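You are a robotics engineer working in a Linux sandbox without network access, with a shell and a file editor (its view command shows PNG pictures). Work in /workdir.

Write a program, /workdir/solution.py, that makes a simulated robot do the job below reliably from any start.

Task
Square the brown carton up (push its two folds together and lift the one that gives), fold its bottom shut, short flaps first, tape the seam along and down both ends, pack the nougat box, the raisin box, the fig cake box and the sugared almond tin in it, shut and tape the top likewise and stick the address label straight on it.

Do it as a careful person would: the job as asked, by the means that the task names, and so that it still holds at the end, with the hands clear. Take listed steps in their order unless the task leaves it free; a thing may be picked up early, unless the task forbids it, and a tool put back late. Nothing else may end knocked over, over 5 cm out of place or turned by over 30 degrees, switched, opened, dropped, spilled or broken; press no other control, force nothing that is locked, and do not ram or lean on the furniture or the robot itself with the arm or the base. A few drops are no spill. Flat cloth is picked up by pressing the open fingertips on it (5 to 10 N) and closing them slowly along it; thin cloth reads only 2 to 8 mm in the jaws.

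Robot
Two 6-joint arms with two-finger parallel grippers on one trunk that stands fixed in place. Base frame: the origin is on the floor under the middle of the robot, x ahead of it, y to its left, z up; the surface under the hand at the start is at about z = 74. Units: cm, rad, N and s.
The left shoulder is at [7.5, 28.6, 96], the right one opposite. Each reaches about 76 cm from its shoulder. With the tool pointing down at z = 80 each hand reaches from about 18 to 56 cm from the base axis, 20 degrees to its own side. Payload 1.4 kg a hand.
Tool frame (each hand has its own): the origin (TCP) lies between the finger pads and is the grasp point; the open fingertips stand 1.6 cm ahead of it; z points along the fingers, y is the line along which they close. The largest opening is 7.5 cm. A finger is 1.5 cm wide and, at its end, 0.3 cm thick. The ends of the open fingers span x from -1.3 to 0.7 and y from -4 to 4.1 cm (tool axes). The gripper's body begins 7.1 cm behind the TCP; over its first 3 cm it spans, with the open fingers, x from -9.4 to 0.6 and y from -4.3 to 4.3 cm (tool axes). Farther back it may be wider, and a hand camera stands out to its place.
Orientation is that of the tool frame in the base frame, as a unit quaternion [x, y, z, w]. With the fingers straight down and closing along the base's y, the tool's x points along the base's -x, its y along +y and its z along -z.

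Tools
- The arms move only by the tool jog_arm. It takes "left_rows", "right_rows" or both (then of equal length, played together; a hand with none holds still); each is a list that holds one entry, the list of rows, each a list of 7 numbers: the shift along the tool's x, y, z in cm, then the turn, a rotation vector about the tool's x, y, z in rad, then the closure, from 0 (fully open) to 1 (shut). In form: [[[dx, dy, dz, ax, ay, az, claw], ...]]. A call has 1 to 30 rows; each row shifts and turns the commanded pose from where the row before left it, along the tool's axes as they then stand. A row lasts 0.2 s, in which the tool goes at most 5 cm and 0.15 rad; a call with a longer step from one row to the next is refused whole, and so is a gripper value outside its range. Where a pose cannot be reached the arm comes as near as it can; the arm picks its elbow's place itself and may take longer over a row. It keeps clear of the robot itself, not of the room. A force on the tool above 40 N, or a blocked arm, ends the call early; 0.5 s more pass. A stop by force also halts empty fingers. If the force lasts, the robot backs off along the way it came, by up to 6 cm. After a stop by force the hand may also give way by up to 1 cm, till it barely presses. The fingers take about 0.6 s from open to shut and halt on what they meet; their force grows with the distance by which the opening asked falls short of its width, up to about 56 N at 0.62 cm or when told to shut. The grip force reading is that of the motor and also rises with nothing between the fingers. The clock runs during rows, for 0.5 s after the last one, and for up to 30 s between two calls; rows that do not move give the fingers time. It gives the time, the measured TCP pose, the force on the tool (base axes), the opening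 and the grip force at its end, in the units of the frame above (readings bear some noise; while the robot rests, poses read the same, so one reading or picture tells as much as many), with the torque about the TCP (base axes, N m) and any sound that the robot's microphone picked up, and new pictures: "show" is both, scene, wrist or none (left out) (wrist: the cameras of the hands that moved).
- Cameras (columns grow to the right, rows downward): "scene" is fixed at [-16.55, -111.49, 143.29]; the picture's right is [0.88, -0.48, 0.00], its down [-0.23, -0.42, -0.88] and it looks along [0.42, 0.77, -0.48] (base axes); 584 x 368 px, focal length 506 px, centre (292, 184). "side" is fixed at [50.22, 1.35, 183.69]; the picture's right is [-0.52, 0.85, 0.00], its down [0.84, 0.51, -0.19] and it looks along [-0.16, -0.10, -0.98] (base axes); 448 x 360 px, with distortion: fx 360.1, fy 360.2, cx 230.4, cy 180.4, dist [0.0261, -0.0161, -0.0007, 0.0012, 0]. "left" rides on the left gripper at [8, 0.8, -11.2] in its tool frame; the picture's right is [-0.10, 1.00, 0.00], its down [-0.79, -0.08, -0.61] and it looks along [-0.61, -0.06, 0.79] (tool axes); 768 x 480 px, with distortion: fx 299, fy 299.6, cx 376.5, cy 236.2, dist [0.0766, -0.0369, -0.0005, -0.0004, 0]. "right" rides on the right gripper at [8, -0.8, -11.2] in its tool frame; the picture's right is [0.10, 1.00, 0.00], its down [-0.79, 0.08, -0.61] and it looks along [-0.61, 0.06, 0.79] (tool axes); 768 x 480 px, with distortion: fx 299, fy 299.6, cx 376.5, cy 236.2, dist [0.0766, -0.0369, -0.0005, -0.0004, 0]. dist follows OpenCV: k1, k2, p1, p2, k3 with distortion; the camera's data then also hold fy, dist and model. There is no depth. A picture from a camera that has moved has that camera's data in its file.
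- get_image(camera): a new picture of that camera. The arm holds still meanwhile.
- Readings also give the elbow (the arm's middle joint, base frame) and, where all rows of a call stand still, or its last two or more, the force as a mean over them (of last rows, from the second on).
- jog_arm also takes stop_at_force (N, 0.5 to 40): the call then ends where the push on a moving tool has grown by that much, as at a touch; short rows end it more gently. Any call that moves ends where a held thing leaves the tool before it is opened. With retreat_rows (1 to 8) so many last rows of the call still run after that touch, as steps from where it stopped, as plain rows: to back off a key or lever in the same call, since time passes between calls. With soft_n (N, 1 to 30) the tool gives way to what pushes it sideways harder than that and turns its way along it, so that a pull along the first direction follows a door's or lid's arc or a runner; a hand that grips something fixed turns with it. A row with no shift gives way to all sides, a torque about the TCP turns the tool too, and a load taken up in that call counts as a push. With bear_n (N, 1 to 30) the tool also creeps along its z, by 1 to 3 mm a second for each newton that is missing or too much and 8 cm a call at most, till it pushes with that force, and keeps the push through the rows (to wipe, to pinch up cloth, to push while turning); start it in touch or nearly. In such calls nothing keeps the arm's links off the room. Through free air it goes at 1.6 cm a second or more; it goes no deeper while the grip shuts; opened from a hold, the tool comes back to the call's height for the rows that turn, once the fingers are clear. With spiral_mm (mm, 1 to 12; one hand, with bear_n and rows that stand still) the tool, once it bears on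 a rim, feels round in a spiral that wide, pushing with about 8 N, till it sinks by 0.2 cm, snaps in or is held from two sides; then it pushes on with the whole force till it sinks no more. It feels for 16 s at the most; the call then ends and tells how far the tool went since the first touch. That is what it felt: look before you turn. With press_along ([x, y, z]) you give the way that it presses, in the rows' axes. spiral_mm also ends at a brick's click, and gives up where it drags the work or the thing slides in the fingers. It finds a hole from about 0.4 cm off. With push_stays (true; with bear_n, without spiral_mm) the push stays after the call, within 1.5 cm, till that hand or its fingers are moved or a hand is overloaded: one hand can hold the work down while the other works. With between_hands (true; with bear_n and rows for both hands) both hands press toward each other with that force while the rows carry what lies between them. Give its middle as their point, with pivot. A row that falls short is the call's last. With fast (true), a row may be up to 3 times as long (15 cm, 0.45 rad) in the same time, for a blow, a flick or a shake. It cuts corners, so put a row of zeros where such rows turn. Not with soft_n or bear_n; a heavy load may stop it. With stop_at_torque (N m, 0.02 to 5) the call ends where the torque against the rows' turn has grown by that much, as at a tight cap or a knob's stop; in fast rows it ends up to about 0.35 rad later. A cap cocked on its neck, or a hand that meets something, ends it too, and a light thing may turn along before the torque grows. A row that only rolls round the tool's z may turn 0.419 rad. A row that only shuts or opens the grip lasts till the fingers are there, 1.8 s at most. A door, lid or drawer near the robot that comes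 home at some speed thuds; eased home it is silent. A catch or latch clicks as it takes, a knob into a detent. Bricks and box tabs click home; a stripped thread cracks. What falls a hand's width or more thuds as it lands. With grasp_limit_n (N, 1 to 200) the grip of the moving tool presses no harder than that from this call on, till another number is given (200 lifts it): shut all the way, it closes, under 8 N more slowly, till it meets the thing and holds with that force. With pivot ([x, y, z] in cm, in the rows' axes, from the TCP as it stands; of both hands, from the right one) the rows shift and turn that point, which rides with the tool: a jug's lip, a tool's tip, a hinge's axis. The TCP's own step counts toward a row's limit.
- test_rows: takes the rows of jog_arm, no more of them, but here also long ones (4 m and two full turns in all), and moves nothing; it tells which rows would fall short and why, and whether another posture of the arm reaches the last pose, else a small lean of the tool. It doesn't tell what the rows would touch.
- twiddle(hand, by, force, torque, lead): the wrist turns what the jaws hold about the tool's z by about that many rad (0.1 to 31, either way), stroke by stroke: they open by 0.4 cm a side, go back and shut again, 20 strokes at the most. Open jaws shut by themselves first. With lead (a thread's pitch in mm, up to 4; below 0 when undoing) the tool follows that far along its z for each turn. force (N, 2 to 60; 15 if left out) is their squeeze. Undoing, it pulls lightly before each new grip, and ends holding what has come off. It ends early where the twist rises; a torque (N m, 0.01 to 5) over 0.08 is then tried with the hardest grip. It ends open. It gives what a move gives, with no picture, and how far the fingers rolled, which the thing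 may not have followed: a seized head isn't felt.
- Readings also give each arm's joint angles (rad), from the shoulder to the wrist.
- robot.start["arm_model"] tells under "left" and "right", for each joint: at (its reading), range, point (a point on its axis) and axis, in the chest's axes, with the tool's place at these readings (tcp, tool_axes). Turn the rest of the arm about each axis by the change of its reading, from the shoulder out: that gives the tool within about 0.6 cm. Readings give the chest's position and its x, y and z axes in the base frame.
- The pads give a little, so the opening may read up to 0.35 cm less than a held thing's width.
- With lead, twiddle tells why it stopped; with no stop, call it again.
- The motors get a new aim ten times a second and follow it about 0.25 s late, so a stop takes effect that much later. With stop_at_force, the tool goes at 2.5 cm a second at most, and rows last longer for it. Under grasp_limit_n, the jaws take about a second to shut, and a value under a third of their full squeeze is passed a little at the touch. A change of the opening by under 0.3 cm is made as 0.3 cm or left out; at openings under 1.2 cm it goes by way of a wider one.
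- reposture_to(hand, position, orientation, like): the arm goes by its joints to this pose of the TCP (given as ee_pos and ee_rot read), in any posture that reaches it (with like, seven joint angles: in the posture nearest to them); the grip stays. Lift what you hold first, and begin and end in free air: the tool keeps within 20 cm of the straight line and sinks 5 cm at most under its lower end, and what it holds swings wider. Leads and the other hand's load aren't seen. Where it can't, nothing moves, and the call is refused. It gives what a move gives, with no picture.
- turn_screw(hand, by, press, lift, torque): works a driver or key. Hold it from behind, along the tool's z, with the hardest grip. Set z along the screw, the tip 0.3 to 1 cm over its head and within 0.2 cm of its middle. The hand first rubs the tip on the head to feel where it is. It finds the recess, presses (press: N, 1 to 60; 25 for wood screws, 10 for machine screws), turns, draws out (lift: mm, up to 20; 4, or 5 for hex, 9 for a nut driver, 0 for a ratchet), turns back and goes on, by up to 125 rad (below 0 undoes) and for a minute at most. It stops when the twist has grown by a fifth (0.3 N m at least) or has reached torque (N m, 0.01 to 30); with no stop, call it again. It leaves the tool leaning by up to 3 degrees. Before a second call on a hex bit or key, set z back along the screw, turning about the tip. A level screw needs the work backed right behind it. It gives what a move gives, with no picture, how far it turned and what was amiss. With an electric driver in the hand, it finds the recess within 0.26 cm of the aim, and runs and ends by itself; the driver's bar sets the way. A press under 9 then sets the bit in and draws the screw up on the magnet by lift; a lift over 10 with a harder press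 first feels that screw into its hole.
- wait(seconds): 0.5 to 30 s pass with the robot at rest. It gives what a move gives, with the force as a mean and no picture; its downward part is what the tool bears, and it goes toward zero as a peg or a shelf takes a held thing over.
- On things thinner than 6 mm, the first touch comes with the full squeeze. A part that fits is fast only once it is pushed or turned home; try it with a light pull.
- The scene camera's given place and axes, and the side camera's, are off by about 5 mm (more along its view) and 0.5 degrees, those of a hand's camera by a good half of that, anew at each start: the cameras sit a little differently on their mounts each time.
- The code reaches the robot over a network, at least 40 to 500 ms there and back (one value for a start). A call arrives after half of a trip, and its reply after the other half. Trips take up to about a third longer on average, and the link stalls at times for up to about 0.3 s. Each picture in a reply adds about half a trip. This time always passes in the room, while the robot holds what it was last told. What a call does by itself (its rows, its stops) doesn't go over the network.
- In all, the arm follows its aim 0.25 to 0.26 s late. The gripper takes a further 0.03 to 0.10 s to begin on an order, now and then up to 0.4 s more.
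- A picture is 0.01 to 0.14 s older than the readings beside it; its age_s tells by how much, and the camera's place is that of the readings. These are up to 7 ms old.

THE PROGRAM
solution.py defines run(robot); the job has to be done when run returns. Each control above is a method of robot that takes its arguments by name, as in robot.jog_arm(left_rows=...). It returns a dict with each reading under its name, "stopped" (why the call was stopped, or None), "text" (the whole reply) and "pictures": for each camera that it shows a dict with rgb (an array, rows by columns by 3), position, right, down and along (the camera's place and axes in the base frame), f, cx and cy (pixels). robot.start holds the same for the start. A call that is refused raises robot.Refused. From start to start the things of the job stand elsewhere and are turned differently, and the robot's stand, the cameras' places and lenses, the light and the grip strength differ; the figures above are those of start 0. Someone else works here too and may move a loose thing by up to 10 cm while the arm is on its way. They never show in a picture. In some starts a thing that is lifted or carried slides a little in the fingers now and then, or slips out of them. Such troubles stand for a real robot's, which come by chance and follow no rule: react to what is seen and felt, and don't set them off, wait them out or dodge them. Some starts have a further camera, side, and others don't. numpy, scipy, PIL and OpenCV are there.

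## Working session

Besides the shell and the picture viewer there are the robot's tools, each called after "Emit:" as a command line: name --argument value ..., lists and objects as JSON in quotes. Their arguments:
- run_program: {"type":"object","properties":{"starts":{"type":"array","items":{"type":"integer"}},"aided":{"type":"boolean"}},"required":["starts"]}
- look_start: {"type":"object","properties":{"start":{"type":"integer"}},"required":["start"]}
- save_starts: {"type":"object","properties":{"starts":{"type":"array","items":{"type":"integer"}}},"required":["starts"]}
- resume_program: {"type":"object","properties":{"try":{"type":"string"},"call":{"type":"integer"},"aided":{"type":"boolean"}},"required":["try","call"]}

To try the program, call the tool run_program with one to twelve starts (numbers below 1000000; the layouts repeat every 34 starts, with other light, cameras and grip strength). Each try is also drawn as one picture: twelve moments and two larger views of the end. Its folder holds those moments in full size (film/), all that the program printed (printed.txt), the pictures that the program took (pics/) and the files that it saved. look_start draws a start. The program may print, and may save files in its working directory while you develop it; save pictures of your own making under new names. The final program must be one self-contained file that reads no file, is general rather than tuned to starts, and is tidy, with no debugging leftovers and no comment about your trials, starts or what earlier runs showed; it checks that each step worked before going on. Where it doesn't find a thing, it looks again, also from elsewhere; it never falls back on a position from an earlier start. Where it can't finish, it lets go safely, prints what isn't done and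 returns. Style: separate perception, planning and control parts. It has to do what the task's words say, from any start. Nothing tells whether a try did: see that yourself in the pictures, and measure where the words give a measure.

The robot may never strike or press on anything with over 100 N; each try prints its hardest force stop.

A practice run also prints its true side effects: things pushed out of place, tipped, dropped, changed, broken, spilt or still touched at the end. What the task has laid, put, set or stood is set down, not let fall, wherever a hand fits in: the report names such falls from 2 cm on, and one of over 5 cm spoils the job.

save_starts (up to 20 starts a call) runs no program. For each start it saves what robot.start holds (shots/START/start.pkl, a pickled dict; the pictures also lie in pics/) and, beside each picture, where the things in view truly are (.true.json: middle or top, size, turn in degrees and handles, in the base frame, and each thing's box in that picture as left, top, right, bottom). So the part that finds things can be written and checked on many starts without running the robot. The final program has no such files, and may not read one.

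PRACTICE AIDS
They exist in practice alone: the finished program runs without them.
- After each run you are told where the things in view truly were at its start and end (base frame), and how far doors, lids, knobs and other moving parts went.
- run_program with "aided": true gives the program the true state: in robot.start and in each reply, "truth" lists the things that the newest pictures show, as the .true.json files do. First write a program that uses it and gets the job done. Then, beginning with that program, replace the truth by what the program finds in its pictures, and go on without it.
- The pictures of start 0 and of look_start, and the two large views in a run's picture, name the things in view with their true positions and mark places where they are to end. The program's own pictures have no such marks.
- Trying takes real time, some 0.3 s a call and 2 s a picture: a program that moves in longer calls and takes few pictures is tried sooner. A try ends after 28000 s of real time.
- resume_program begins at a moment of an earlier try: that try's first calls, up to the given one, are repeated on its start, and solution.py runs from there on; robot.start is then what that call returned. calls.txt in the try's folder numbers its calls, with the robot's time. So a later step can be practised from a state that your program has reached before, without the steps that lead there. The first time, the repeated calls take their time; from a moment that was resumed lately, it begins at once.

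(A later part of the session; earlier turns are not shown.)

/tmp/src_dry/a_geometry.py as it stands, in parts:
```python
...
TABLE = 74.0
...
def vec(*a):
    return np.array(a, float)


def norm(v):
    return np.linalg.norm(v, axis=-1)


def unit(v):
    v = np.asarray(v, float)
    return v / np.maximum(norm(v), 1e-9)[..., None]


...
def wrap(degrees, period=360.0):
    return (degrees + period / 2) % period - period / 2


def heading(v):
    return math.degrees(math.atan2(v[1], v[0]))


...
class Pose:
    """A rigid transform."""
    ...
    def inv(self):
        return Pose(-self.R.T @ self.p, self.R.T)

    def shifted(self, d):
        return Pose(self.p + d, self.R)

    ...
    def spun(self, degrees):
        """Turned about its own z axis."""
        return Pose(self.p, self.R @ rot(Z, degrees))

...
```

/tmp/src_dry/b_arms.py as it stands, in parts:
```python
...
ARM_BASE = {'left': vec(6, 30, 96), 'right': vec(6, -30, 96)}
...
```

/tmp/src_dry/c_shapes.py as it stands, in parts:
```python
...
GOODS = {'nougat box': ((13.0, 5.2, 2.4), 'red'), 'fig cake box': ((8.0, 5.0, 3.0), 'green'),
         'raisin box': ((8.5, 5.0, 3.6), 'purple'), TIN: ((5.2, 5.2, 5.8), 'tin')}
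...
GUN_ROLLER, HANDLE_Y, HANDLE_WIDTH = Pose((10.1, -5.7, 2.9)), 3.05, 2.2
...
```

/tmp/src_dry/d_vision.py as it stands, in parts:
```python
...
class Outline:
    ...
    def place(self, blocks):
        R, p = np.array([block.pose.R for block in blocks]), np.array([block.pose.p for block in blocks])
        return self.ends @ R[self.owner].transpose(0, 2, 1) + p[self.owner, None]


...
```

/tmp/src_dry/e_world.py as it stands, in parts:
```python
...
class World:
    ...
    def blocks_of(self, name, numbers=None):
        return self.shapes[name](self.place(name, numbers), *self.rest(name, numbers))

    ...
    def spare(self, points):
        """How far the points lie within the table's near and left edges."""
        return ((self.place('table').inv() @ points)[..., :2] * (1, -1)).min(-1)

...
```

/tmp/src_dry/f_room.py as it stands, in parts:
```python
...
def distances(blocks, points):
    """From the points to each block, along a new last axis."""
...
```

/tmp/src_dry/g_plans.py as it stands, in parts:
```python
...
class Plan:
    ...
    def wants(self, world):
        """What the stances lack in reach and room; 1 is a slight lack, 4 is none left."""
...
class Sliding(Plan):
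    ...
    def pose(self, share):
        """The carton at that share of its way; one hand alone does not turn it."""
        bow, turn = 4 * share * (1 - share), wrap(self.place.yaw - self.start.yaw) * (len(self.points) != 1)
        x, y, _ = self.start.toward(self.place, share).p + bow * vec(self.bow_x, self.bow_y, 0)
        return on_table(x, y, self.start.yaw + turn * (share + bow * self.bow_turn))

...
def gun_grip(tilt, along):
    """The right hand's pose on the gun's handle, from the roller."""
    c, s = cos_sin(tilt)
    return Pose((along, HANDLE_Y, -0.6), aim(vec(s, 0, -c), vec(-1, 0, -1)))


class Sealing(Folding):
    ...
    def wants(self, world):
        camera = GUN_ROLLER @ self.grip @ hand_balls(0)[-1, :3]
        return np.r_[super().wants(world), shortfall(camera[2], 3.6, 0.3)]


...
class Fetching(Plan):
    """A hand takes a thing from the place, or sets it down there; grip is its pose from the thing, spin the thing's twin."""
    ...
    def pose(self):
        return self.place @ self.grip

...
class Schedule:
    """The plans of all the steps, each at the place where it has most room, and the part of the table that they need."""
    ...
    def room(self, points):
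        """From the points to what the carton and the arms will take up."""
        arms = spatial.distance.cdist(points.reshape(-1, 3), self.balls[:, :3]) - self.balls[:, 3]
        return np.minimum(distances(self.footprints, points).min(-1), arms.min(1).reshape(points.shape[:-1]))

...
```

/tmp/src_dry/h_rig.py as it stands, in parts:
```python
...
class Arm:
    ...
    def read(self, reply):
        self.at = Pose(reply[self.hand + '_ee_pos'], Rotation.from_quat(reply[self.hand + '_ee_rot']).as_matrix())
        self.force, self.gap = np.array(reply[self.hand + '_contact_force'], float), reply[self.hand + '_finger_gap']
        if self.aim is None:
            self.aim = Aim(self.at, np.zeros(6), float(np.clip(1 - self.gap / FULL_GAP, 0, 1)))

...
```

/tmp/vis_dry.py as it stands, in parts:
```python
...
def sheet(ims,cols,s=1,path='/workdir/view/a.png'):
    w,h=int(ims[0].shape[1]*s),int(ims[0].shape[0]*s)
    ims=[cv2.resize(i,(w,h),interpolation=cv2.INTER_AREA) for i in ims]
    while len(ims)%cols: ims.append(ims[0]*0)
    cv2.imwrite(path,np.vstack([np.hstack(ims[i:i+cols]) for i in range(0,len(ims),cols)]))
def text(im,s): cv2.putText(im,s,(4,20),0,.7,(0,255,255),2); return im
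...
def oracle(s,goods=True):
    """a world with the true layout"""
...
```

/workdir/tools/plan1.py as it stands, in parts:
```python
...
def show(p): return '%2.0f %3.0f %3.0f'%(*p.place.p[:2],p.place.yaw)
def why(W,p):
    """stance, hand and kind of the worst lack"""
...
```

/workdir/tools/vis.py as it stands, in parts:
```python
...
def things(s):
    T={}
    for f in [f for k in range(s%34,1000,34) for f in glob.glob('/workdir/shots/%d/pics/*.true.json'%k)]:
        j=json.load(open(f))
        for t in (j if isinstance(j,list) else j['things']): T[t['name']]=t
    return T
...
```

View /workdir/runs/105_start42/film.png

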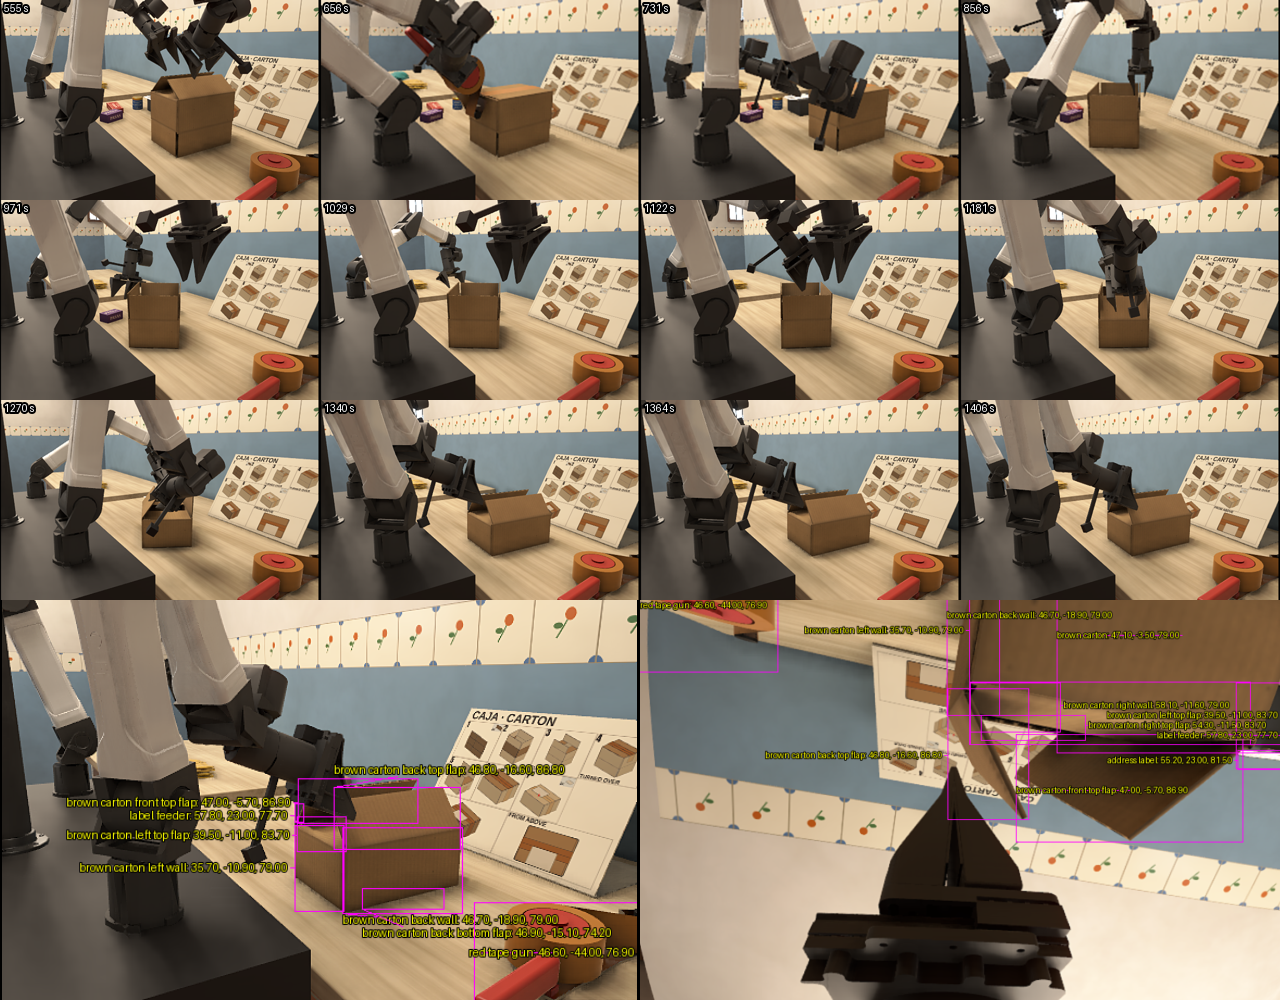

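```bash
cd /workdir && sed -n '/^class Bringing/,/^class Sealing/p;/^class Peeling/,/^class Schedule/p' src/g_plans.py; cat src/e_world.py
```

```text
class Bringing(Plan):
    """One hand pinches an upright flap of the open carton (at start) and draws the carton to the place."""
    OPENING = 5.0

    @classmethod
    def options(cls, place, start, hinge):
        return (cls(place, start=start, hand=hand, grip=Pose(R=rot(Z, 90 * flap - 90)) @ tip_at(
                    (0, (SHORT_WALL, LONG_WALL)[flap % 2], hinge + 4.8), down(roll, tilt)))
                for tilt in (15, 30, 0, 45) for flap in (1, 3, 0, 2) for hand in HANDS[::-1] for roll in (0, 180))

    def follow(self, world):
        self.start = world.place('carton')

    def way(self):
        return [self.start.toward(self.place, share).shifted(Z * 0.4) @ self.grip for share in np.linspace(0, 1, 6)]

    def stances(self):
        way = self.way()
        return [{self.hand: pose} for pose in (way[0].ahead(-5), *way, way[-1].ahead(-5))]


class Folding(Plan):
    """Stances on the upper flaps, whose hinges are at the given height. Flaps 0 to 3 are those at +x, +y, -x and -y."""

    @property
    def across(self):
        return self.place.spun(-90)

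    def long_pinch(self, flap, angle, lead=0.0):
        """The right hand's pinch on the end of a long flap that is bent in so far."""
        side = flap - 2
        tilt = 75 if flap == 3 and self.hinge == BOTTOM_UP else 68
        hinge = self.across @ Pose((LONG_WALL * side, -8.9 if flap == 3 else -7.8, self.hinge), rot(Y, -angle * side))
        return hinge @ tip_at((0, 0, 4.3), rot(Y, -lead * side) @ down(90, tilt))

    def pair(self, frame, half, hinge, x, orientations, angle, force, out, up):
        """Both hands' open jaws on the backs of the flaps at the frame's left and right, which are folded so far."""
        c, s = cos_sin(angle)
        own = vec(-1 + 1.5 * ramp(angle, 30, 60), 0, 1.6)
        point = lambda side: (x, side * (half + out - 5.8 * s + 0.2 * c), hinge + up + 5.8 * c + 0.2 * s)
        force = force * ramp(angle, 25, 50)
        return {hand: Push(frame @ tip_at(point(side), R, own), frame.R @ vec(0, -side * c, -s) * force, own)
                for hand, side, R in zip(HANDS, (1, -1), orientations)}


class Tucking(Folding):
    """With the carton across: the short flaps are creased and folded, and the near long flap is bent over them."""
    FREE = dict(crease_tilt=(36, 6), left_lean=(22, 7), right_lean=(3, 7), left_tilt=(36, 5), hold_lean=(10, 6))
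    creasers = {0: 'left', 2: 'left'}

    def short_pinch(self, flap, angle, back=0.0):
        side = 1 - flap
        hinge = self.across @ Pose((1.8, SHORT_WALL * side, self.hinge - HINGE_DROP), rot(X, angle * side))
        return (hinge @ tip_at((0, 0, 4.8), down(0, self.crease_tilt))).ahead(-back)

    def shorts(self, angle, force=0.0, out=0.0, up=0.0):
        orientations = rot(Y, -self.left_lean) @ down(-90, self.left_tilt), rot(Y, -self.right_lean) @ down(90, 45)
        return self.pair(self.across, SHORT_WALL, self.hinge - HINGE_DROP, 0, orientations, angle, force, out, up)

    def hold(self, x, y, z, lean=0.0):
        """The left fingers' slanted edge laid over both short flaps."""
        return self.across @ tip_at((x, y, self.hinge + z), rot(Y, -self.hold_lean - lean) @ rot(X, -44) @ down(90), vec(-1, 0, 1.6))

    def stances(self):
        return [*({hand: self.short_pinch(flap, *at)} for flap, hand in self.creasers.items() for at in ((0, 5.8), (0, 0), (52, 0))),
                self.shorts(22, 0, 4.5, 1), self.shorts(55, 3.1), self.shorts(120, 3.1),
                dict(left=self.hold(2.5, 14, 5, 15), right=self.long_pinch(1, 0)), dict(left=self.hold(3, -6, 4.5)),
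                dict(left=Push(self.hold(3.2, -6, -1.2), -2.5 * Z), right=self.long_pinch(1, 38, 2)),
                *(dict(right=self.long_pinch(*at).ahead(-back)) for at, back in (((1, 0), 6.5), ((1, 70, 2), 0), ((3, 0, 6), 6.5), ((3, 0), 0)))]


def gun_grip(tilt, along):
    """The right hand's pose on the gun's handle, from the roller."""
    c, s = cos_sin(tilt)
    return Pose((along, HANDLE_Y, -0.6), aim(vec(s, 0, -c), vec(-1, 0, -1)))


class Sealing(Folding):
class Peeling(Plan):
    """The left hand pinches the end of the label that sticks out of the feeder, and lifts it off."""
    FREE = dict(tilt=(68, 6), back=(1.0, 0.25))
    thing = 'feeder'

    def pinch(self, back=0.0, up=0.0):
        return self.place @ label_pinch(1.6 - LABEL[0] / 2 - back, FEEDER_HEIGHT + up, self.tilt)

    def way(self):
        return [self.pinch(back * self.back, up) for back, up in ((0.6, 1), (2.1, 3.5), (4.1, 7.5), (7.1, 11.5))]

    def stances(self):
        return [dict(left=pose) for pose in (self.pinch(5.5, 1), self.pinch(), *self.way())]

    def obstacles(self, world):
        return world.blocks('feeder')

    def crowding(self, world):
        return np.zeros(0)


class Labelling(Plan):
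    """The left hand lays the label on the shut carton's left flap; the right fingers pin it and sweep it flat."""
    FREE = dict(sweep_yaw=(55, 10))
    SPOT = Pose((0, 3.0, TOP_UP + 0.25))

    def lay(self, x, z):
        return self.place @ self.SPOT @ label_pinch(x, z)

    def sweep(self, x, z, force=0.0, aside=0.0):
        return Push(self.place @ self.SPOT @ tip_at((x, -aside, z), down(self.sweep_yaw, 42), EDGE), -Z * force, EDGE)

    def stances(self):
        return [dict(left=self.lay(-2.6, 8), right=self.sweep(4, 4, 0, 9)), dict(left=self.lay(-4.3, 0.9), right=self.sweep(3.5, 0, 5)),
                dict(left=self.lay(-9.9, 3.5), right=self.sweep(0, 0, 5)), dict(right=self.sweep(-5, 0, 5))]

    first_stances = stances


def goods_grip(name, along, tilt):
    """The left hand's pose on one of the goods, from its foot."""
    return tip_at((along, 0, max(0.9, GOODS[name][0][2] - (2.4 if name == TIN else 1.8))), down(0, tilt))


def goods_load(name, grip):
    length, width, height = GOODS[name][0]
    return np.array([(*(grip.inv() @ vec(x, 0, height / 2)), math.hypot(width, height) / 2 + 0.3)
                     for x in vec(-1, 0, 1) * (length - width) / 2])


class Fetching(Plan):
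    """A hand takes a thing from the place, or sets it down there; grip is its pose from the thing, spin the thing's twin."""
    OPENING, SPARE = FULL_GAP, 1.0
    hand, spin = 'left', 0

    @classmethod
    def options(cls, world, thing, grips):
        """For each grip, and each turn that leaves the thing alike."""
        place = world.place(thing)
        facing = heading(place.p - ARM_BASE['left']) - place.yaw
        spins = sorted(range(0, 360, 15 if thing == TIN else 180), key=lambda spin: abs(wrap(spin - facing)))
        return [cls(place.spun(spin), thing=thing, grip=grip, spin=spin) for grip in grips for spin in spins]

    @property
    def pose(self):
        return self.place @ self.grip

    @property
    def hover(self):
        return self.pose.shifted(Z * 3).ahead(-4)

    def follow(self, world):
        self.place = world.place(self.thing).spun(self.spin)

    def stances(self):
        return [{self.hand: pose} for pose in (self.pose, self.hover, self.pose.shifted(Z * 7))]

    def obstacles(self, world):
        return world.blocks(self.thing)

    def crowding(self, world):
        return np.zeros(0)


class Packing(Plan):
    """The left hand sets the goods side by side on the carton's floor."""
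    # For each, in packing order: its x, y and lean as it is let go, and the grip's place along it and tilt.
    SLOTS = {'nougat box': (-3.5, -4.0, -15, 1.5, -12), 'fig cake box': (-4.7, 1.7, -4, 2.5, -14),
             'raisin box': (4.7, 1.7, -5, 2.6, -14), TIN: (6.2, -3.9, -14, 0, -24)}
    OPENING = 6.0
    held = {}

    def follow(self, world):
        super().follow(world)
        self.held = {name: world.place(name).inv() for name in world.held}

    def grip(self, name):
        return self.held.get(name) or goods_grip(name, *self.SLOTS[name][3:])

    def way(self, name):
        """The thing's foot, from above the flaps down to its slot."""
        x, y, lean = self.SLOTS[name][:3]
        side = -1.5 + 0.35 * (y + 1.5) + lean * 0.07
        steps = [(-2.5, 22.3, -22), (-2.5, 19.3, -22), (side - 0.5, 12, min(lean, -10)), (side + 0.3, 8.5, min(lean, -5)),
                 (y, 4.2 if name == TIN else 3.6, lean), (y, 0.5, lean)]
        return [self.place @ Pose((x, y, z + abs(cos_sin(lean)[1]) * 2.6), rot(X, lean) @ rot(Z, 180 * (x > 0))) for y, z, lean in steps]

    def stances(self):
        return [dict(left=foot @ self.grip(name)) for name in self.SLOTS for foot in self.way(name)[1:]]


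class Schedule:


# ======================================================================================================================
# Perception: where the things are, and how far the hands and cameras are from their readings
# ======================================================================================================================
class Belief:
    """Named groups of numbers with their means and their joint covariance."""

    def __init__(self):
        self.mean, self.cov, self.slots = np.zeros(0), np.zeros((0, 0)), {}

    def __getitem__(self, name):
        return self.mean[self.slots[name]]

    def set(self, name, mean, spread):
        """Forgets what was known of the group and begins anew."""
        if name not in self.slots or len(self.slots[name]) != len(mean):
            self.slots[name] = np.arange(len(mean)) + len(self.mean)
            self.mean, self.cov = np.pad(self.mean, (0, len(mean))), np.pad(self.cov, (0, len(mean)))
        at = self.slots[name]
        self.mean[at], self.cov[at], self.cov[:, at] = mean, 0, 0
        self.loosen(name, spread)

    def loosen(self, name, spread):
        self.cov[self.slots[name], self.slots[name]] += np.square(spread)

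    def spread(self, name):
        return np.sqrt(np.diag(self.cov)[self.slots[name]])

    def rows(self, name, slope=None):
        """The rows that give the group, or a linear function of it, from all the numbers."""
        rows = np.eye(len(self.mean))[self.slots[name]]
        return rows if slope is None else slope @ rows

    def revise(self, rows, before, change, after):
        """A function of the numbers (plus noise) had the covariance before; it has now shifted and has that after."""
        gain = np.linalg.solve(before, rows @ self.cov).T
        self.mean, self.cov = self.mean + gain @ change, self.cov + gain @ (after - before) @ gain.T


def hand_slope(hand, read):
    """Shift and turn of the tool for a unit of each flaw: six joints' zeros, the arm's foot shifted and tilted."""
    axes, origins, _ = joint_axes(hand, solve_arm(hand, read)[0])
    axes, origins = np.r_[axes, [X, Y]], np.r_[origins, origins[:1], origins[:1]]
    return np.r_[np.c_[np.cross(axes, read.p - origins).T, np.eye(3)], np.c_[axes.T, np.zeros((3, 3))]]


class World:
    """The things on the table, each a shape with some unknown numbers (x, y and yaw first), and the robot's flaws."""
    WOBBLE = vec(0.2, 0.2, 0.2, 0.007, 0.007, 0.007)
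    SLIDE = vec(0.5, 0.08, 0.5, 0.012, 0.06, 0.012)

    def __init__(self):
        self.belief, self.shapes, self.held, self.casts = Belief(), {}, {}, {}
        self.floor = TABLE + FEEDER_HEIGHT + 1
        for name in ('scene', 'side'):
            self.belief.set(name, np.zeros(6), [0.6] * 3 + [0.009] * 3)
        for hand, side in zip(HANDS, (1, -1)):
            self.belief.set(hand + ' camera', np.zeros(6), [0.25] * 3 + [0.005] * 3)
            self.belief.set(hand, np.zeros(11), (0.015, 0.015, 0.015, 0.05, 0.04, 0.05, 0.012, 0.012, 1.3, 1.3, 1.3))
            for x, y, tilt in ((35, 25, 0), (45, 0, 30)):
                rows = self.belief.rows(hand, hand_slope(hand, Pose((x, y * side, 85), down(-20 * side, tilt)))[:3])
                before, noise = rows @ self.belief.cov @ rows.T, 0.7 ** 2 * np.eye(3)
                self.belief.revise(rows, before, np.zeros(3), before @ np.linalg.solve(before + noise, noise))

    def tool(self, hand, read):
        """Where the tool is when it reads so."""
        return read.nudged(hand_slope(hand, read) @ self.belief[hand])

    def reading(self, hand, pose):
        """What the tool reads when it is there."""
        read = pose
        for _ in range(2):
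            read = pose.nudged(-hand_slope(hand, read) @ self.belief[hand])
        return read

    def camera(self, view):
        """The camera's pose, the rows that give its shift and turn from the flaws, and its spread beyond that."""
        if view.name not in HANDS:
            return view.pose.nudged(self.belief[view.name]), self.belief.rows(view.name), self.WOBBLE / 8
        hand, tool = view.name, self.tool(view.name, view.tool)
        pose = tool @ (view.tool.inv() @ view.pose).nudged(self.belief[hand + ' camera'])
        carry = np.eye(6)
        carry[:3, 3:] = np.cross(np.eye(3), pose.p - tool.p).T
        rows = self.belief.rows(hand, carry @ hand_slope(hand, view.tool))
        return pose, rows + self.belief.rows(hand + ' camera', np.kron(np.eye(2), tool.R)), self.WOBBLE

    def put(self, name, shape, numbers, spread):
        self.shapes[name] = shape
        self.held.pop(name, None)
        self.belief.set(name, numbers, spread)

    def expect(self, name, place=None, spread=0.6, shape=None, rest=None):
        """The thing has come to about that place, or may have shifted; it may have another shape and further numbers."""
        place = place or self.place(name)
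        rest = self.rest(name) if rest is None else rest
        turn = 1.0 if name == TIN else 3 * spread
        self.put(name, shape or self.shapes[name], (*place.p[:2], place.yaw, *rest), (spread, spread, turn, *np.full(len(rest), 3.0)))

    def bent(self, flaps, spread=10.0):
        """The standing carton's flaps (number: angle) have been bent."""
        for flap, angle in flaps.items():
            at = self.belief.slots['carton'][4 + flap]
            self.belief.mean[at], self.belief.cov[at, at] = angle, self.belief.cov[at, at] + spread ** 2

    def take(self, name, hand, grip):
        """The thing rides on a tool, whose pose from it is the grip; its numbers are now how it has slid, in tool axes."""
        self.held[name] = hand, grip
        self.belief.set(name, np.zeros(6), self.SLIDE / 2)

    def remove(self, name):
        self.shapes.pop(name, None)
        self.held.pop(name, None)

    def place(self, name, numbers=None):
        """The thing's pose on the table or, if it is held, from the tool."""
        numbers = self.belief[name] if numbers is None else numbers
        return Pose().nudged(numbers) @ self.held[name][1].inv() if name in self.held else on_table(*numbers[:3])

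    def rest(self, name, numbers=None):
        """The thing's numbers beyond its place: for the carton its shear and, if it stands, its flaps' angles."""
        return (self.belief[name] if numbers is None else numbers)[6 if name in self.held else 3:]

    def blocks_of(self, name, numbers=None):
        return self.shapes[name](self.place(name, numbers), *self.rest(name, numbers))

    def blocks(self, *save):
        """The blocks of all that stands on the table, save the named things."""
        return [block for name in self.shapes if name not in (*save, *self.held, 'table') for block in self.blocks_of(name)]

    def balance(self, view):
        """Takes the camera's colour cast from what the view shows of the table."""
        cast = self.casts.get(view.name, np.zeros(3))
        points = np.stack(np.meshgrid(np.arange(30, 70, 1.5), np.arange(-60, 42, 1.5), TABLE), -1).reshape(-1, 3)
        uv = view.project(points, self.camera(view)[0])
        tints = pick(view.tint, uv[view.inside(uv) & ~view.hidden(uv, 999)]) - TABLE_TINT
        for width in (0.2, 0.08):
            bare = (abs((tints - cast)[:, :2].sum(1)) < width) & (tints[:, 2] > -0.5)
            if bare.sum() > 150:
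                cast = np.median(tints[bare], 0)
        view.cast = self.casts[view.name] = cast

    def fit(self, views, names):
        """Fits the named things and the cameras to the views; gives the fit, which learn() takes over."""
        poses, camera_rows, wobbles = zip(*map(self.camera, views))
        cuts = np.cumsum([len(self.belief[name]) for name in names] + [6] * len(views))
        rows = np.vstack([self.belief.rows(name) for name in names] + list(camera_rows))
        mean = np.concatenate([self.belief[name] for name in names] + [np.zeros(6 * len(views))])
        cov = rows @ self.belief.cov @ rows.T + np.diag(np.concatenate([np.full(cuts[len(names) - 1], 0.002), *wobbles]) ** 2)
        rest = [Block(b.pose, 2 * b.half, None, b.form) for b in self.blocks(*names)]
        mounts = {v.name: (i, poses[i].inv() @ self.tool(v.name, v.tool)) for i, v in enumerate(views) if v.name in HANDS}
        built = {}

        def scene(numbers):
            groups = np.split(numbers, cuts[:-1])
            cameras, blocks = [p.nudged(v) for p, v in zip(poses, groups[len(names):])], []
            for name, group in zip(names, groups):
                key = (name, *group)
                if key not in built:
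                    built[key] = self.blocks_of(name, group)
                if name in self.held:
                    i, mount = mounts[self.held[name][0]]
                    blocks += [block.moved(cameras[i] @ mount) for block in built[key]]
                else:
                    blocks += built[key]
            return blocks + rest, cameras

        fit = Fit(views, scene, mean, cov)
        fit.owners = np.array([name for name in names for _ in self.blocks_of(name)])
        fit.numbers = dict(zip(names, np.split(fit.mean, cuts)))
        fit.revision = rows, cov, fit.mean - mean, fit.cov
        return fit

    def learn(self, fit):
        self.belief.revise(*fit.revision)

    def spare(self, points):
        """How far the points lie within the table's near and left edges."""
        return ((self.place('table').inv() @ points)[..., :2] * (1, -1)).min(-1)

    def places(self, name):
        """The places, a centimetre apart, where the thing may be."""
        grid = np.stack(np.meshgrid(np.arange(14.0, 92), np.arange(-85.0, 70), TABLE + 1), -1).reshape(-1, 3)
        if name == 'table':
            return grid[(grid[:, 0] < 45) & (grid[:, 1] > 20), :2]
        if 'table' in self.shapes:
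            grid = grid[self.spare(grid) > 0]
        for block in self.blocks(name):
            grid = grid[block.distance(grid) > 1]
        return grid[:, :2]

    def update(self, views, name, guesses=()):
        """Fits a thing as expected, or as in one of the guesses (arguments of expect), and farther off if it does not
        show well so; what the hands that look hold is fitted with it. Gives the fit if the thing shows."""
        held = [thing for thing, (hand, _) in self.held.items() if hand in [view.name for view in views]]
        for thing in held:
            self.belief.loosen(thing, self.SLIDE)
        before, tries = (self.belief, self.shapes[name]), []
        shifts = [reach * vec(*cos_sin(way), 0) for reach, count in ((0, 1), (4.5, 5), (9, 9)) for way in np.arange(count) * 360 / count]
        for shift in (None, *shifts):
            for guess in guesses or [None]:
                self.belief, self.shapes[name] = copy.deepcopy(before[0]), before[1]
                if guess:
                    self.expect(name, *guess)
                if shift is not None:
                    self.belief.mean[self.belief.slots[name][:3]] += shift
                    self.belief.loosen(name, np.r_[2, 2, 7 * (name != TIN), np.full(len(self.rest(name)), 6)])
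                fit = self.fit(views, [name, *held])
                amount, share = fit.support(name)
                tries.append((amount * share * (1 if shift is not None else 1.15), share, fit, self.belief, self.shapes[name]))
            _, share, fit, self.belief, self.shapes[name] = max(tries, key=lambda tried: tried[0])
            if share > (0.6 if shift is None else 0.5):
                break
        if not fit.shows(name):
            self.belief, self.shapes[name] = before
            return None
        self.learn(fit)
        return fit

    def colour(self, views, paint, points):
        """The share of the points, over the views that show them, that have the colour; None if too few show."""
        shares = []
        for view in views:
            pose = self.camera(view)[0]
            uv = view.project(points, pose)
            distance = norm(points - pose.p)
            clear = np.min([block.entry(pose.p, points) for block in self.blocks()], 0) > 1 - 0.6 / distance
            shares += list(pick(view.paint(paint), uv)[view.inside(uv) & ~view.hidden(uv, distance) & clear])
        return float(np.mean(shares)) if len(shares) > len(points) / 5 else None

    def find(self, views, name):
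        """Looks for a thing all over the table; True if it is there."""
        shape, likeness, yaws, twins = LOOKS[name]
        spread = (1.5, 1.5, 1.0 if len(yaws) == 1 else 6.0)
        tries = []
        for numbers in search(views, [self.camera(view)[0] for view in views], likeness(on_table(0, 0)), self.places(name), yaws):
            for twin in twins:
                self.put(name, shape, numbers + (0, 0, twin), spread)
                tries.append((self.fit(views, [name]), numbers + (0, 0, twin)))
        tries = [(fit, numbers) for fit, numbers in tries if fit.shows(name)]
        self.shapes.pop(name, None)
        if tries:
            fit, numbers = max(tries, key=lambda tried: tried[0].score * tried[0].support(name)[1])
            self.put(name, shape, numbers, spread)
            self.learn(fit)
        return bool(tries)


def flat_likeness(middle):
    return [Block(middle @ Pose(Z * 0.5), (24.4, 37.2, 1), 'brown')]


def tin_likeness(foot):
    size = GOODS[TIN][0]
    return [Block(foot @ Pose(Z * size[2] / 2), size, 'gold', DRUM)]


# For each thing: its shape, the likeness that is searched for, the yaws to try, and turns that leave the likeness alike.
LOOKS = {
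    'carton': (lying_carton, flat_likeness, range(-90, 90, 6), (0, 180)),
    'table': (table_blocks, table_blocks, [0], [0]),
    'gun': (gun_blocks, gun_blocks, range(-180, 180, 10), [0]),
    'poster': (poster_blocks, poster_blocks, range(-24, 25, 6), [0]),
    'feeder': (feeder_blocks, feeder_blocks, range(-60, 61, 12), [0]),
    **{name: (partial(goods_blocks, name), partial(goods_blocks, name), range(-90, 90, 12), [0]) for name in GOODS},
    TIN: (partial(goods_blocks, TIN), tin_likeness, [0], [0]),
}
```

```bash
cd /workdir && tail -n +28 /tmp/dry1.txt | cut -c1-260; cat > /tmp/t1.py <<'E'
__name__='x'
exec(open('/workdir/tools/plan1.py').read())
for s in range(34):
    W=oracle(s); g=W.place('gun')
    f=lambda t,a,pl=g:Fetching(pl,thing='gun',hand='right',grip=GUN_ROLLER@gun_grip(t,a)).wants(W).max()
    h=g@GUN_ROLLER@gun_grip(30,-18.6).p
    if f(30,-18.6)>0.5:
        print(s,'gun %.0f %.0f y%.0f'%(*g.p[:2],g.yaw),'grip r%.0f head%.0f'%(norm((h-ARM_BASE['right'])[:2]),heading(h-ARM_BASE['right'])),'|',*['%d/%.0f:%.0f'%(t,a,f(t,a)) for t,a in ((30,-18.6),(36,-18.6),(42,-18.6),(50,-18.6),(30,-20.5),(36,-20.5),(42,-20.5),(30,-24),(45,-24))])
E
python3 /tmp/t1.py; grep -n "def hand_balls" -A14 src/b_arms.py; grep -n "def aim\|def down\|def tip_at" -A6 src/a_geometry.py src/b_arms.py | cut -d- -f3- | head -40
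```

```text
9 sim 1137 calls 465 pics 200 cpu 37 fig(36,31) sug(35,42) slidelr1.0 bring rai(36,30) bring | leave_long272 r trunk:-0.5
7 gun 66 -46 y32 grip r59 head-23 | 30/-19:10 36/-19:7 42/-19:3 50/-19:0 30/-20:8 36/-20:5 42/-20:2 30/-24:4 45/-24:0
23 gun 63 -61 y0 grip r59 head-35 | 30/-19:4 36/-19:0 42/-19:0 50/-19:0 30/-20:0 36/-20:0 42/-20:0 30/-24:0 45/-24:0
24 gun 69 -61 y13 grip r65 head-32 | 30/-19:21 36/-19:17 42/-19:13 50/-19:7 30/-20:19 36/-20:14 42/-20:10 30/-24:13 45/-24:3
27 gun 63 -66 y10 grip r63 head-40 | 30/-19:18 36/-19:14 42/-19:10 50/-19:5 30/-20:15 36/-20:12 42/-20:8 30/-24:11 45/-24:2
28 gun 65 -52 y29 grip r60 head-28 | 30/-19:12 36/-19:9 42/-19:6 50/-19:2 30/-20:10 36/-20:7 42/-20:4 30/-24:7 45/-24:0
30 gun 61 -54 y24 grip r57 head-31 | 30/-19:3 36/-19:0 42/-19:0 50/-19:0 30/-20:1 36/-20:0 42/-20:0 30/-24:0 45/-24:0
63:def hand_balls(gap):
64-    """Balls (x, y, z, radius, in tool axes) that cover the gripper and, last, its camera."""
65-    finger = [(-0.25, 0.15, 1.1, 0.6), (-0.4, 0.3, -0.3, 0.9), (-2, 0.3, -0.6, 0.7), (-0.6, 0.6, -2.6, 1.1),
66-              (-3.6, 0.6, -2.6, 1.0), (-0.7, 1.0, -5.2, 1.3), (-3.5, 1.0, -5.2, 1.3), (-6, 0.9, -4.7, 1.2), (-8.4, 1.0, -6, 1.2)]
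67-    body = [(x, y, -8.3, 1.7) for x in (-0.9, -4.4, -7.9) for y in (-2.9, 0, 2.9)]
68-    rest = [(-4.4, 0, -12, 3.1), (0.5, 0, -12.3, 1.2), (4.2, 0, -12.3, 1.2), (8.4, 0, -12, 2.1)]
69-    fingers = [(x, side * (y + gap / 2), z, r) for x, y, z, r in finger for side in (1, -1)]
70-    return np.array([(-4.4, 0, -10, 3.0)] + fingers + body + rest, float)
71-
72-
73-def arm_balls(hand, q, own):
74-    """Centres (n, m, 3) and radii (m) of balls that cover what rides on the tool and the arm, for n postures."""
75-    q = np.atleast_2d(q)
76-    R = turns(2, q[:, 0])
77-    out = R[:, :, 0]
src/a_geometry.py:61:def aim(z, x_hint):
    """Orientation with the given z axis and its x axis as near to the hint as can be."""
    z = unit(z)
    x = unit(x_hint - z * (x_hint @ z))
    return np.column_stack([x, np.cross(z, x), z])


src/a_geometry.py:68:def down(yaw=0.0, tilt=0.0):
    """Tool facing yaw with the fingers down, then swung forward by tilt."""
    return rot(Z, yaw) @ rot(Y, -tilt) @ np.diag([-1.0, 1.0, -1.0])


class Pose:
    """A rigid transform."""
```

```bash
cd /workdir && cat > /tmp/t1.py <<'E'
__name__='x'
exec(open('/workdir/tools/plan1.py').read())
M=Pose((-3.4,0.7,0))
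for s in (7,23,24,27,28,30):
    W=oracle(s); g=W.place('gun'); m=g@M; out=unit((m.p-ARM_BASE['right'])*(1,1,0)); mis=wrap(heading(out)-g.yaw)
    f=lambda t,a,pl=g:Fetching(pl,thing='gun',hand='right',grip=GUN_ROLLER@gun_grip(t,a)).wants(W).max()
    print(s,'mis %.0f'%mis,*['%.1f/%d:%.0f,%.0f'%(d,t,f(30,-18.6,pl),f(34,-19.5,pl)) for d,t in ((2,10),(3,15),(3.5,20),(4,22),(6,25)) for pl in [m.shifted(-out*d).spun(np.sign(mis)*t)@M.inv()]],'| far',*['%d/%.0f:%.0f'%(t,a,f(t,a)) for t,a in ((45,-26),(52,-25),(60,-25),(66,-25))])
    T=things(s); print('   ',T['red tape gun']['centre'][:2] if 'red tape gun' in T else None, m.p[:2])
E
python3 /tmp/t1.py; grep -n "def oracle" -A22 tools/vis.py; sed -n '/^class Pose/,/^def on_table/p' src/a_geometry.py | grep "def \|\"\"\""
```

```text
7 mis -50 2.0/10:2,0 3.0/15:3,2 3.5/20:5,3 4.0/22:5,4 6.0/25:5,5 | far 45/-26:0 52/-25:1 60/-25:8 66/-25:13
    None [ 63.17 -47.67]
23 mis -30 2.0/10:0,0 3.0/15:0,0 3.5/20:0,1 4.0/22:1,2 6.0/25:4,5 | far 45/-26:0 52/-25:1 60/-25:8 66/-25:13
    None [ 59.34 -60.62]
24 mis -40 2.0/10:12,7 3.0/15:7,2 3.5/20:4,0 4.0/22:2,0 6.0/25:0,0 | far 45/-26:1 52/-25:1 60/-25:8 66/-25:13
    None [ 65.35 -60.64]
27 mis -45 2.0/10:8,3 3.0/15:3,0 3.5/20:0,0 4.0/22:0,0 6.0/25:0,0 | far 45/-26:1 52/-25:1 60/-25:8 66/-25:13
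    None [ 59.12 -66.3 ]
28 mis -52 2.0/10:1,0 3.0/15:0,0 3.5/20:0,0 4.0/22:0,0 6.0/25:0,0 | far 45/-26:0 52/-25:1 60/-25:8 66/-25:13
    None [ 61.6 -52.8]
30 mis -50 2.0/10:0,0 3.0/15:0,0 3.5/20:0,0 4.0/22:0,0 6.0/25:0,0 | far 45/-26:0 52/-25:1 60/-25:8 66/-25:13
    None [ 57.52 -54.41]
78:def oracle(s,goods=True):
79-    """a world with the true layout"""
80-    S=pickle.load(open('/workdir/tools/surv_s.pkl','rb'))[s%34]; T=things(s); W=World()
81-    if s%34==8: S['table'][1]=55
82-    S['gun']=np.array(S['gun'])-(0,0,3.5)
83-    for n in ('table','gun','poster'): W.put(n,LOOKS[n][0],S[n],[.3]*3)
84-    F=true_flat(T)@Pose(Y*3.5); W.put('carton',lying_carton,(*F.p[:2],F.yaw),[.3]*3)
85-    t=T['address label']; W.put('feeder',feeder_blocks,(*t['centre'][:2],wrap(t['yaw']+90)),[.3]*3)
86-    for n in GOODS if goods else ():
87-        if n in T: W.put(n,LOOKS[n][0],(*T[n]['centre'][:2],T[n]['yaw']),[.3]*3)
88-    return W
89-
90-exec(open('/workdir/dev/dbg.py').read().split('#FLAT')[1])
91-def world_of(d,name):
92-    s=pickle.load(open(d+'/states.pkl','rb'))[name]; W=World(); vars(W).update(_unflat(s['parts'][0])); return W
93-def view_of(d,call,W):
94-    L=log_of(d); f=glob.glob(d+'/c%03d_*.png'%call)[0][:-4]; r=L[[x['call'] for x in L].index(call)]
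95-    v=load(f,r); v.arms=[b for h in HANDS for b in arm_blocks(h,W.tool(h,tool_of(r,h)),r[h+'_finger_gap'])]
96-    if v.name in HANDS:
97-        k=v.tool@W.tool(v.name,v.tool).inv(); v.arms=[Block(k@b.pose,2*b.half,None,b.form) for b in v.arms]
98-    W.balance(v); return v
    """A rigid transform."""
    def __init__(self, p=(0, 0, 0), R=None):
    def __matmul__(self, other):
    def yaw(self):
    def inv(self):
    def shifted(self, d):
    def ahead(self, distance):
    def spun(self, degrees):
        """Turned about its own z axis."""
    def nudged(self, v):
        """Shifted by v[:3] and turned about its origin by the rotation vector v[3:], both in the outer axes."""
    def toward(self, other, t):
    def gap(self, other):
        """Distance (cm) and angle (rad) to another pose."""
def on_table(x, y, yaw=0.0):
```

```bash
cd /workdir && cat > /tmp/t2.py <<'E'
__name__='x'
exec(open('/workdir/tools/plan1.py').read())
ims=[]
for s in eval(sys.argv[1]):
    W=oracle(s); f='/tmp/sched%d.pkl'%s
    S=Schedule(W); k=5
    xs,ys=np.arange(80,10,-1/k),np.arange(70,-25,-1/k)
    g=np.stack(np.meshgrid(np.arange(80,10,-1.0),np.arange(70,-25,-1.0),indexing='ij'),-1); P=np.concatenate([g,np.full(g.shape[:2]+(1,),TABLE+3)],-1)
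    fp=distances(S.footprints,P.reshape(-1,3)).min(-1).reshape(g.shape[:2]); rm=S.room(P); sp=W.spare(P.reshape(-1,3)).reshape(g.shape[:2])
    im=np.full(g.shape[:2]+(3,),230,np.uint8); im[rm<2.2]=(200,200,255); im[rm<0]=(150,150,255); im[fp<0]=(90,140,190); im[sp<0]=(90,90,90)
    im=cv2.resize(im,None,fx=k,fy=k,interpolation=cv2.INTER_NEAREST); px=lambda p:(int((70-p[1])*k),int((80-p[0])*k))
    for n in W.shapes:
        if n in ('table','poster'): continue
        for b in W.blocks_of(n)[:99 if n in GOODS or n=='feeder' else 0]:
            pts=[px(b.pose@(b.half*vec(u,v,0))) for u,v in ((1,1),(1,-1),(-1,-1),(-1,1))]
            cv2.polylines(im,[np.array(pts)],True,(0,0,0),1); cv2.putText(im,n[:3],px(b.pose.p),0,.45,(0,90,0),1)
    for r in (42,48): cv2.circle(im,px(ARM_BASE['left']),r*k,(255,0,0),1)
    ims.append(text(im,str(s)))
sheet(ims,3)
E
python3 /tmp/t2.py "[7,17,18,23,27,32]"
```

```text
(no output)
```

View /workdir/view/a.png

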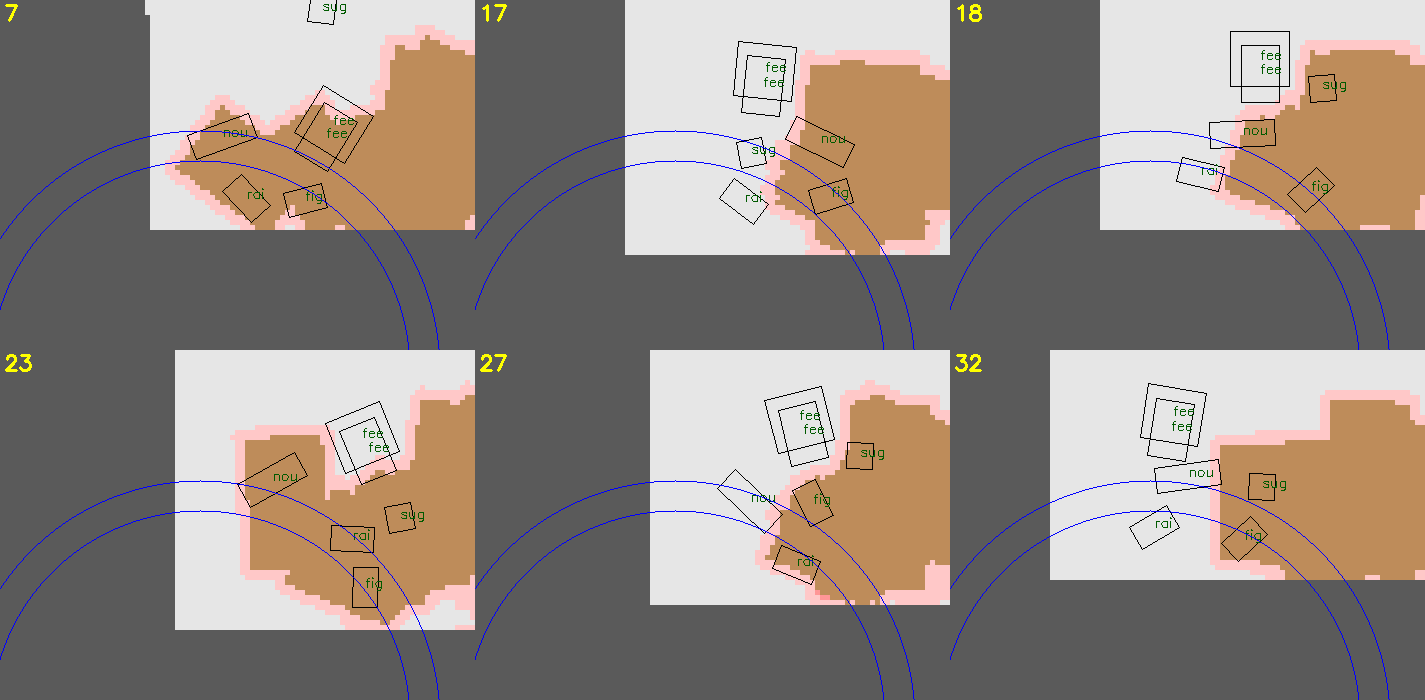

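```bash
cd /workdir && cat > /tmp/t1.py <<'E'
__name__='x'
exec(open('/workdir/tools/plan1.py').read())
for s in range(34):
    W=oracle(s); t=W.place('table')
    print('%2d tab %.0f %.0f y%.0f fee %.0f %3.0f y%3.0f'%(s,*t.p[:2],t.yaw,*W.place('feeder').p[:2],W.place('feeder').yaw),'pos %.0f %.0f'%tuple(W.place('poster').p[:2]),'gun %.0f %.0f'%tuple(W.place('gun').p[:2]),*['%s %.0f,%.0f'%(n[:3],*W.place(n).p[:2]) for n in GOODS if n in W.shapes])
for s in (7,23):
    W=oracle(s); S=Schedule(W)
    for k,v in vars(S).items():
        for p in (v.values() if isinstance(v,dict) else [v]):
            if isinstance(p,Plan): print(s,k,show(p),'%.1f'%p.lack,why(W,p))
E
python3 /tmp/t1.py; ls shots | tr '\n' ' '
```

```text
 0 tab 20 45 y-0 fee 50  13 y  0 pos 67 -23 gun 44 -52 nou 42,24 fig 28,6 rai 25,20 sug 41,1
 1 tab 25 52 y-0 fee 56  14 y-11 pos 72 -23 gun 50 -50 nou 45,19 fig 34,9 rai 33,21 sug 42,35
 2 tab 24 35 y0 fee 55   3 y  0 pos 72 -33 gun 49 -62 nou 45,16 fig 33,-8 rai 30,13 sug 43,4
 3 tab 20 50 y-0 fee 54  13 y -6 pos 67 -25 gun 48 -51 nou 44,16 fig 28,11 rai 34,38 sug 49,-2
 4 tab 29 50 y0 fee 60  22 y-10 pos 74 -23 gun 56 -50 nou 40,36 fig 38,14 rai 34,26 sug 50,14
 5 tab 25 50 y0 fee 50  14 y 23 pos 71 -16 gun 56 -51 nou 42,36 fig 30,10 rai 31,22 sug 39,10
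 6 tab 25 50 y-0 fee 61  11 y -1 pos 70 -23 gun 48 -48 nou 40,24 fig 35,10 rai 31,21 sug 52,9
 7 tab 34 41 y0 fee 53   5 y-32 pos 83 -29 gun 66 -46 nou 53,26 fig 40,9 rai 40,21 sug 78,6
 8 tab 25 55 y0 fee 55  23 y  0 pos 72 -13 gun 49 -42 nou 40,37 fig 29,12 rai 33,23 sug 50,34
 9 tab 30 50 y0 fee 66  18 y  5 pos 77 -17 gun 62 -51 nou 50,32 fig 37,7 rai 39,19 sug 45,7
10 tab 25 46 y0 fee 54  13 y  6 pos 68 -27 gun 50 -55 nou 41,9 fig 41,28 rai 35,18 sug 56,1
11 tab 34 50 y0 fee 58  12 y -5 pos 74 -22 gun 59 -47 nou 54,31 fig 46,12 rai 40,27 sug 73,27
12 tab 29 45 y0 fee 54  20 y-13 pos 71 -15 gun 64 -56 nou 41,23 fig 40,7 rai 52,4 sug 62,4
13 tab 30 45 y-0 fee 58  19 y 16 pos 71 -13 gun 63 -48 nou 48,15 fig 38,13 rai 38,30 sug 55,1
14 tab 35 41 y0 fee 65   8 y  0 pos 83 -28 gun 60 -57 nou 53,12 fig 46,4 rai 44,20 sug 57,-1
15 tab 30 45 y-0 fee 61   9 y-16 pos 75 -26 gun 56 -56 nou 50,16 fig 38,10 rai 41,28 sug 41,-2
16 tab 20 35 y-0 fee 55   3 y 16 pos 64 -44 gun 47 -62 nou 40,6 fig 27,-7 rai 29,9 sug 57,-13
17 tab 30 40 y0 fee 63  12 y -6 pos 69 -19 gun 58 -59 nou 52,1 fig 41,-1 rai 40,16 sug 49,15
18 tab 35 41 y-0 fee 65   8 y  0 pos 83 -28 gun 60 -57 nou 53,12 fig 42,-2 rai 45,20 sug 62,-4
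19 tab 25 37 y0 fee 59   1 y 25 pos 71 -38 gun 50 -65 nou 46,7 fig 32,-2 rai 33,11 sug 34,-15
20 tab 19 51 y-0 fee 53  22 y-16 pos 58 -32 gun 41 -50 nou 34,27 fig 25,9 rai 35,9 sug 47,9
21 tab 24 56 y0 fee 54  24 y 10 pos 72 -4 gun 54 -42 nou 43,21 fig 33,21 rai 36,34 sug 61,-1
22 tab 24 55 y0 fee 55  23 y  0 pos 72 -13 gun 49 -43 nou 35,38 fig 35,16 rai 33,26 sug 60,12
23 tab 25 36 y0 fee 60  -4 y 22 pos 73 -21 gun 63 -61 nou 54,16 fig 32,-3 rai 42,-0 sug 46,-10
24 tab 35 40 y-0 fee 66   9 y -5 pos 79 -27 gun 69 -61 nou 56,21 fig 46,5 rai 43,21 sug 57,7
25 tab 25 51 y0 fee 55  18 y  0 pos 73 -17 gun 50 -47 nou 46,31 fig 36,10 rai 30,33 sug 48,10
26 tab 24 55 y-0 fee 51  15 y  1 pos 68 -19 gun 51 -41 nou 48,30 fig 34,22 rai 36,39 sug 37,12
27 tab 30 35 y0 fee 63   4 y 14 pos 70 -27 gun 63 -66 nou 50,15 fig 49,2 rai 37,6 sug 59,-7
28 tab 35 40 y0 fee 68   2 y-29 pos 83 -34 gun 65 -52 nou 56,17 fig 49,2 rai 45,18 sug 39,-11
29 tab 25 40 y-0 fee 60   7 y -4 pos 67 -36 gun 48 -57 nou 43,19 fig 45,0 rai 32,18 sug 60,19
30 tab 29 40 y-0 fee 66   6 y-11 pos 77 -28 gun 61 -54 nou 50,15 fig 42,-1 rai 37,10 sug 52,-1
31 tab 19 45 y0 fee 54  16 y-24 pos 68 -22 gun 42 -56 nou 38,14 fig 29,4 rai 27,29 sug 46,2
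32 tab 34 51 y0 fee 64  26 y -9 pos 80 -20 gun 59 -43 nou 55,22 fig 42,11 rai 44,29 sug 53,8
33 tab 25 55 y0 fee 57  15 y-11 pos 72 -16 gun 48 -42 nou 60,26 fig 43,24 rai 38,35 sug 43,13
7 square 52 -32 -25 1.4 
7 upend 44 -11  65 0.0 0lF6,1lJ7,edge:4
7 tuck 44 -11  65 6.7 edge:4
7 tuck 46 -14  64 1.8 edge:2
7 seal 47 -16  -9 1.0 
7 seal 47 -14  -5 1.5 
7 topple 50 -16   7 0.3 
7 right 46 -15   0 0.7 
7 pack 46  21  54 2.3 thing:2
7 slide 52 -32 -25 0.4 
23 square 48 -37 -36 1.6 2rJ2
23 upend 37   0  68 0.0 0rJ2
23 tuck 37   0  68 1.6 
23 tuck 41  -3  65 0.0 
23 seal 46 -18 -10 0.2 
23 seal 48 -18  -9 1.6 13rJ2
23 topple 49  13   4 0.8 
23 right 40  -5  10 0.2 
23 pack 40  -2  55 0.0 
23 slide 48 -37 -36 0.4 
0 1 10 100 1000 11 12 13 14 15 16 17 18 19 2 20 2001 21 22 23 24 25 26 27 28 29 3 30 30002 31 32 33 34 35 4 400003 5 6 68 7 777 8 888 9 
```

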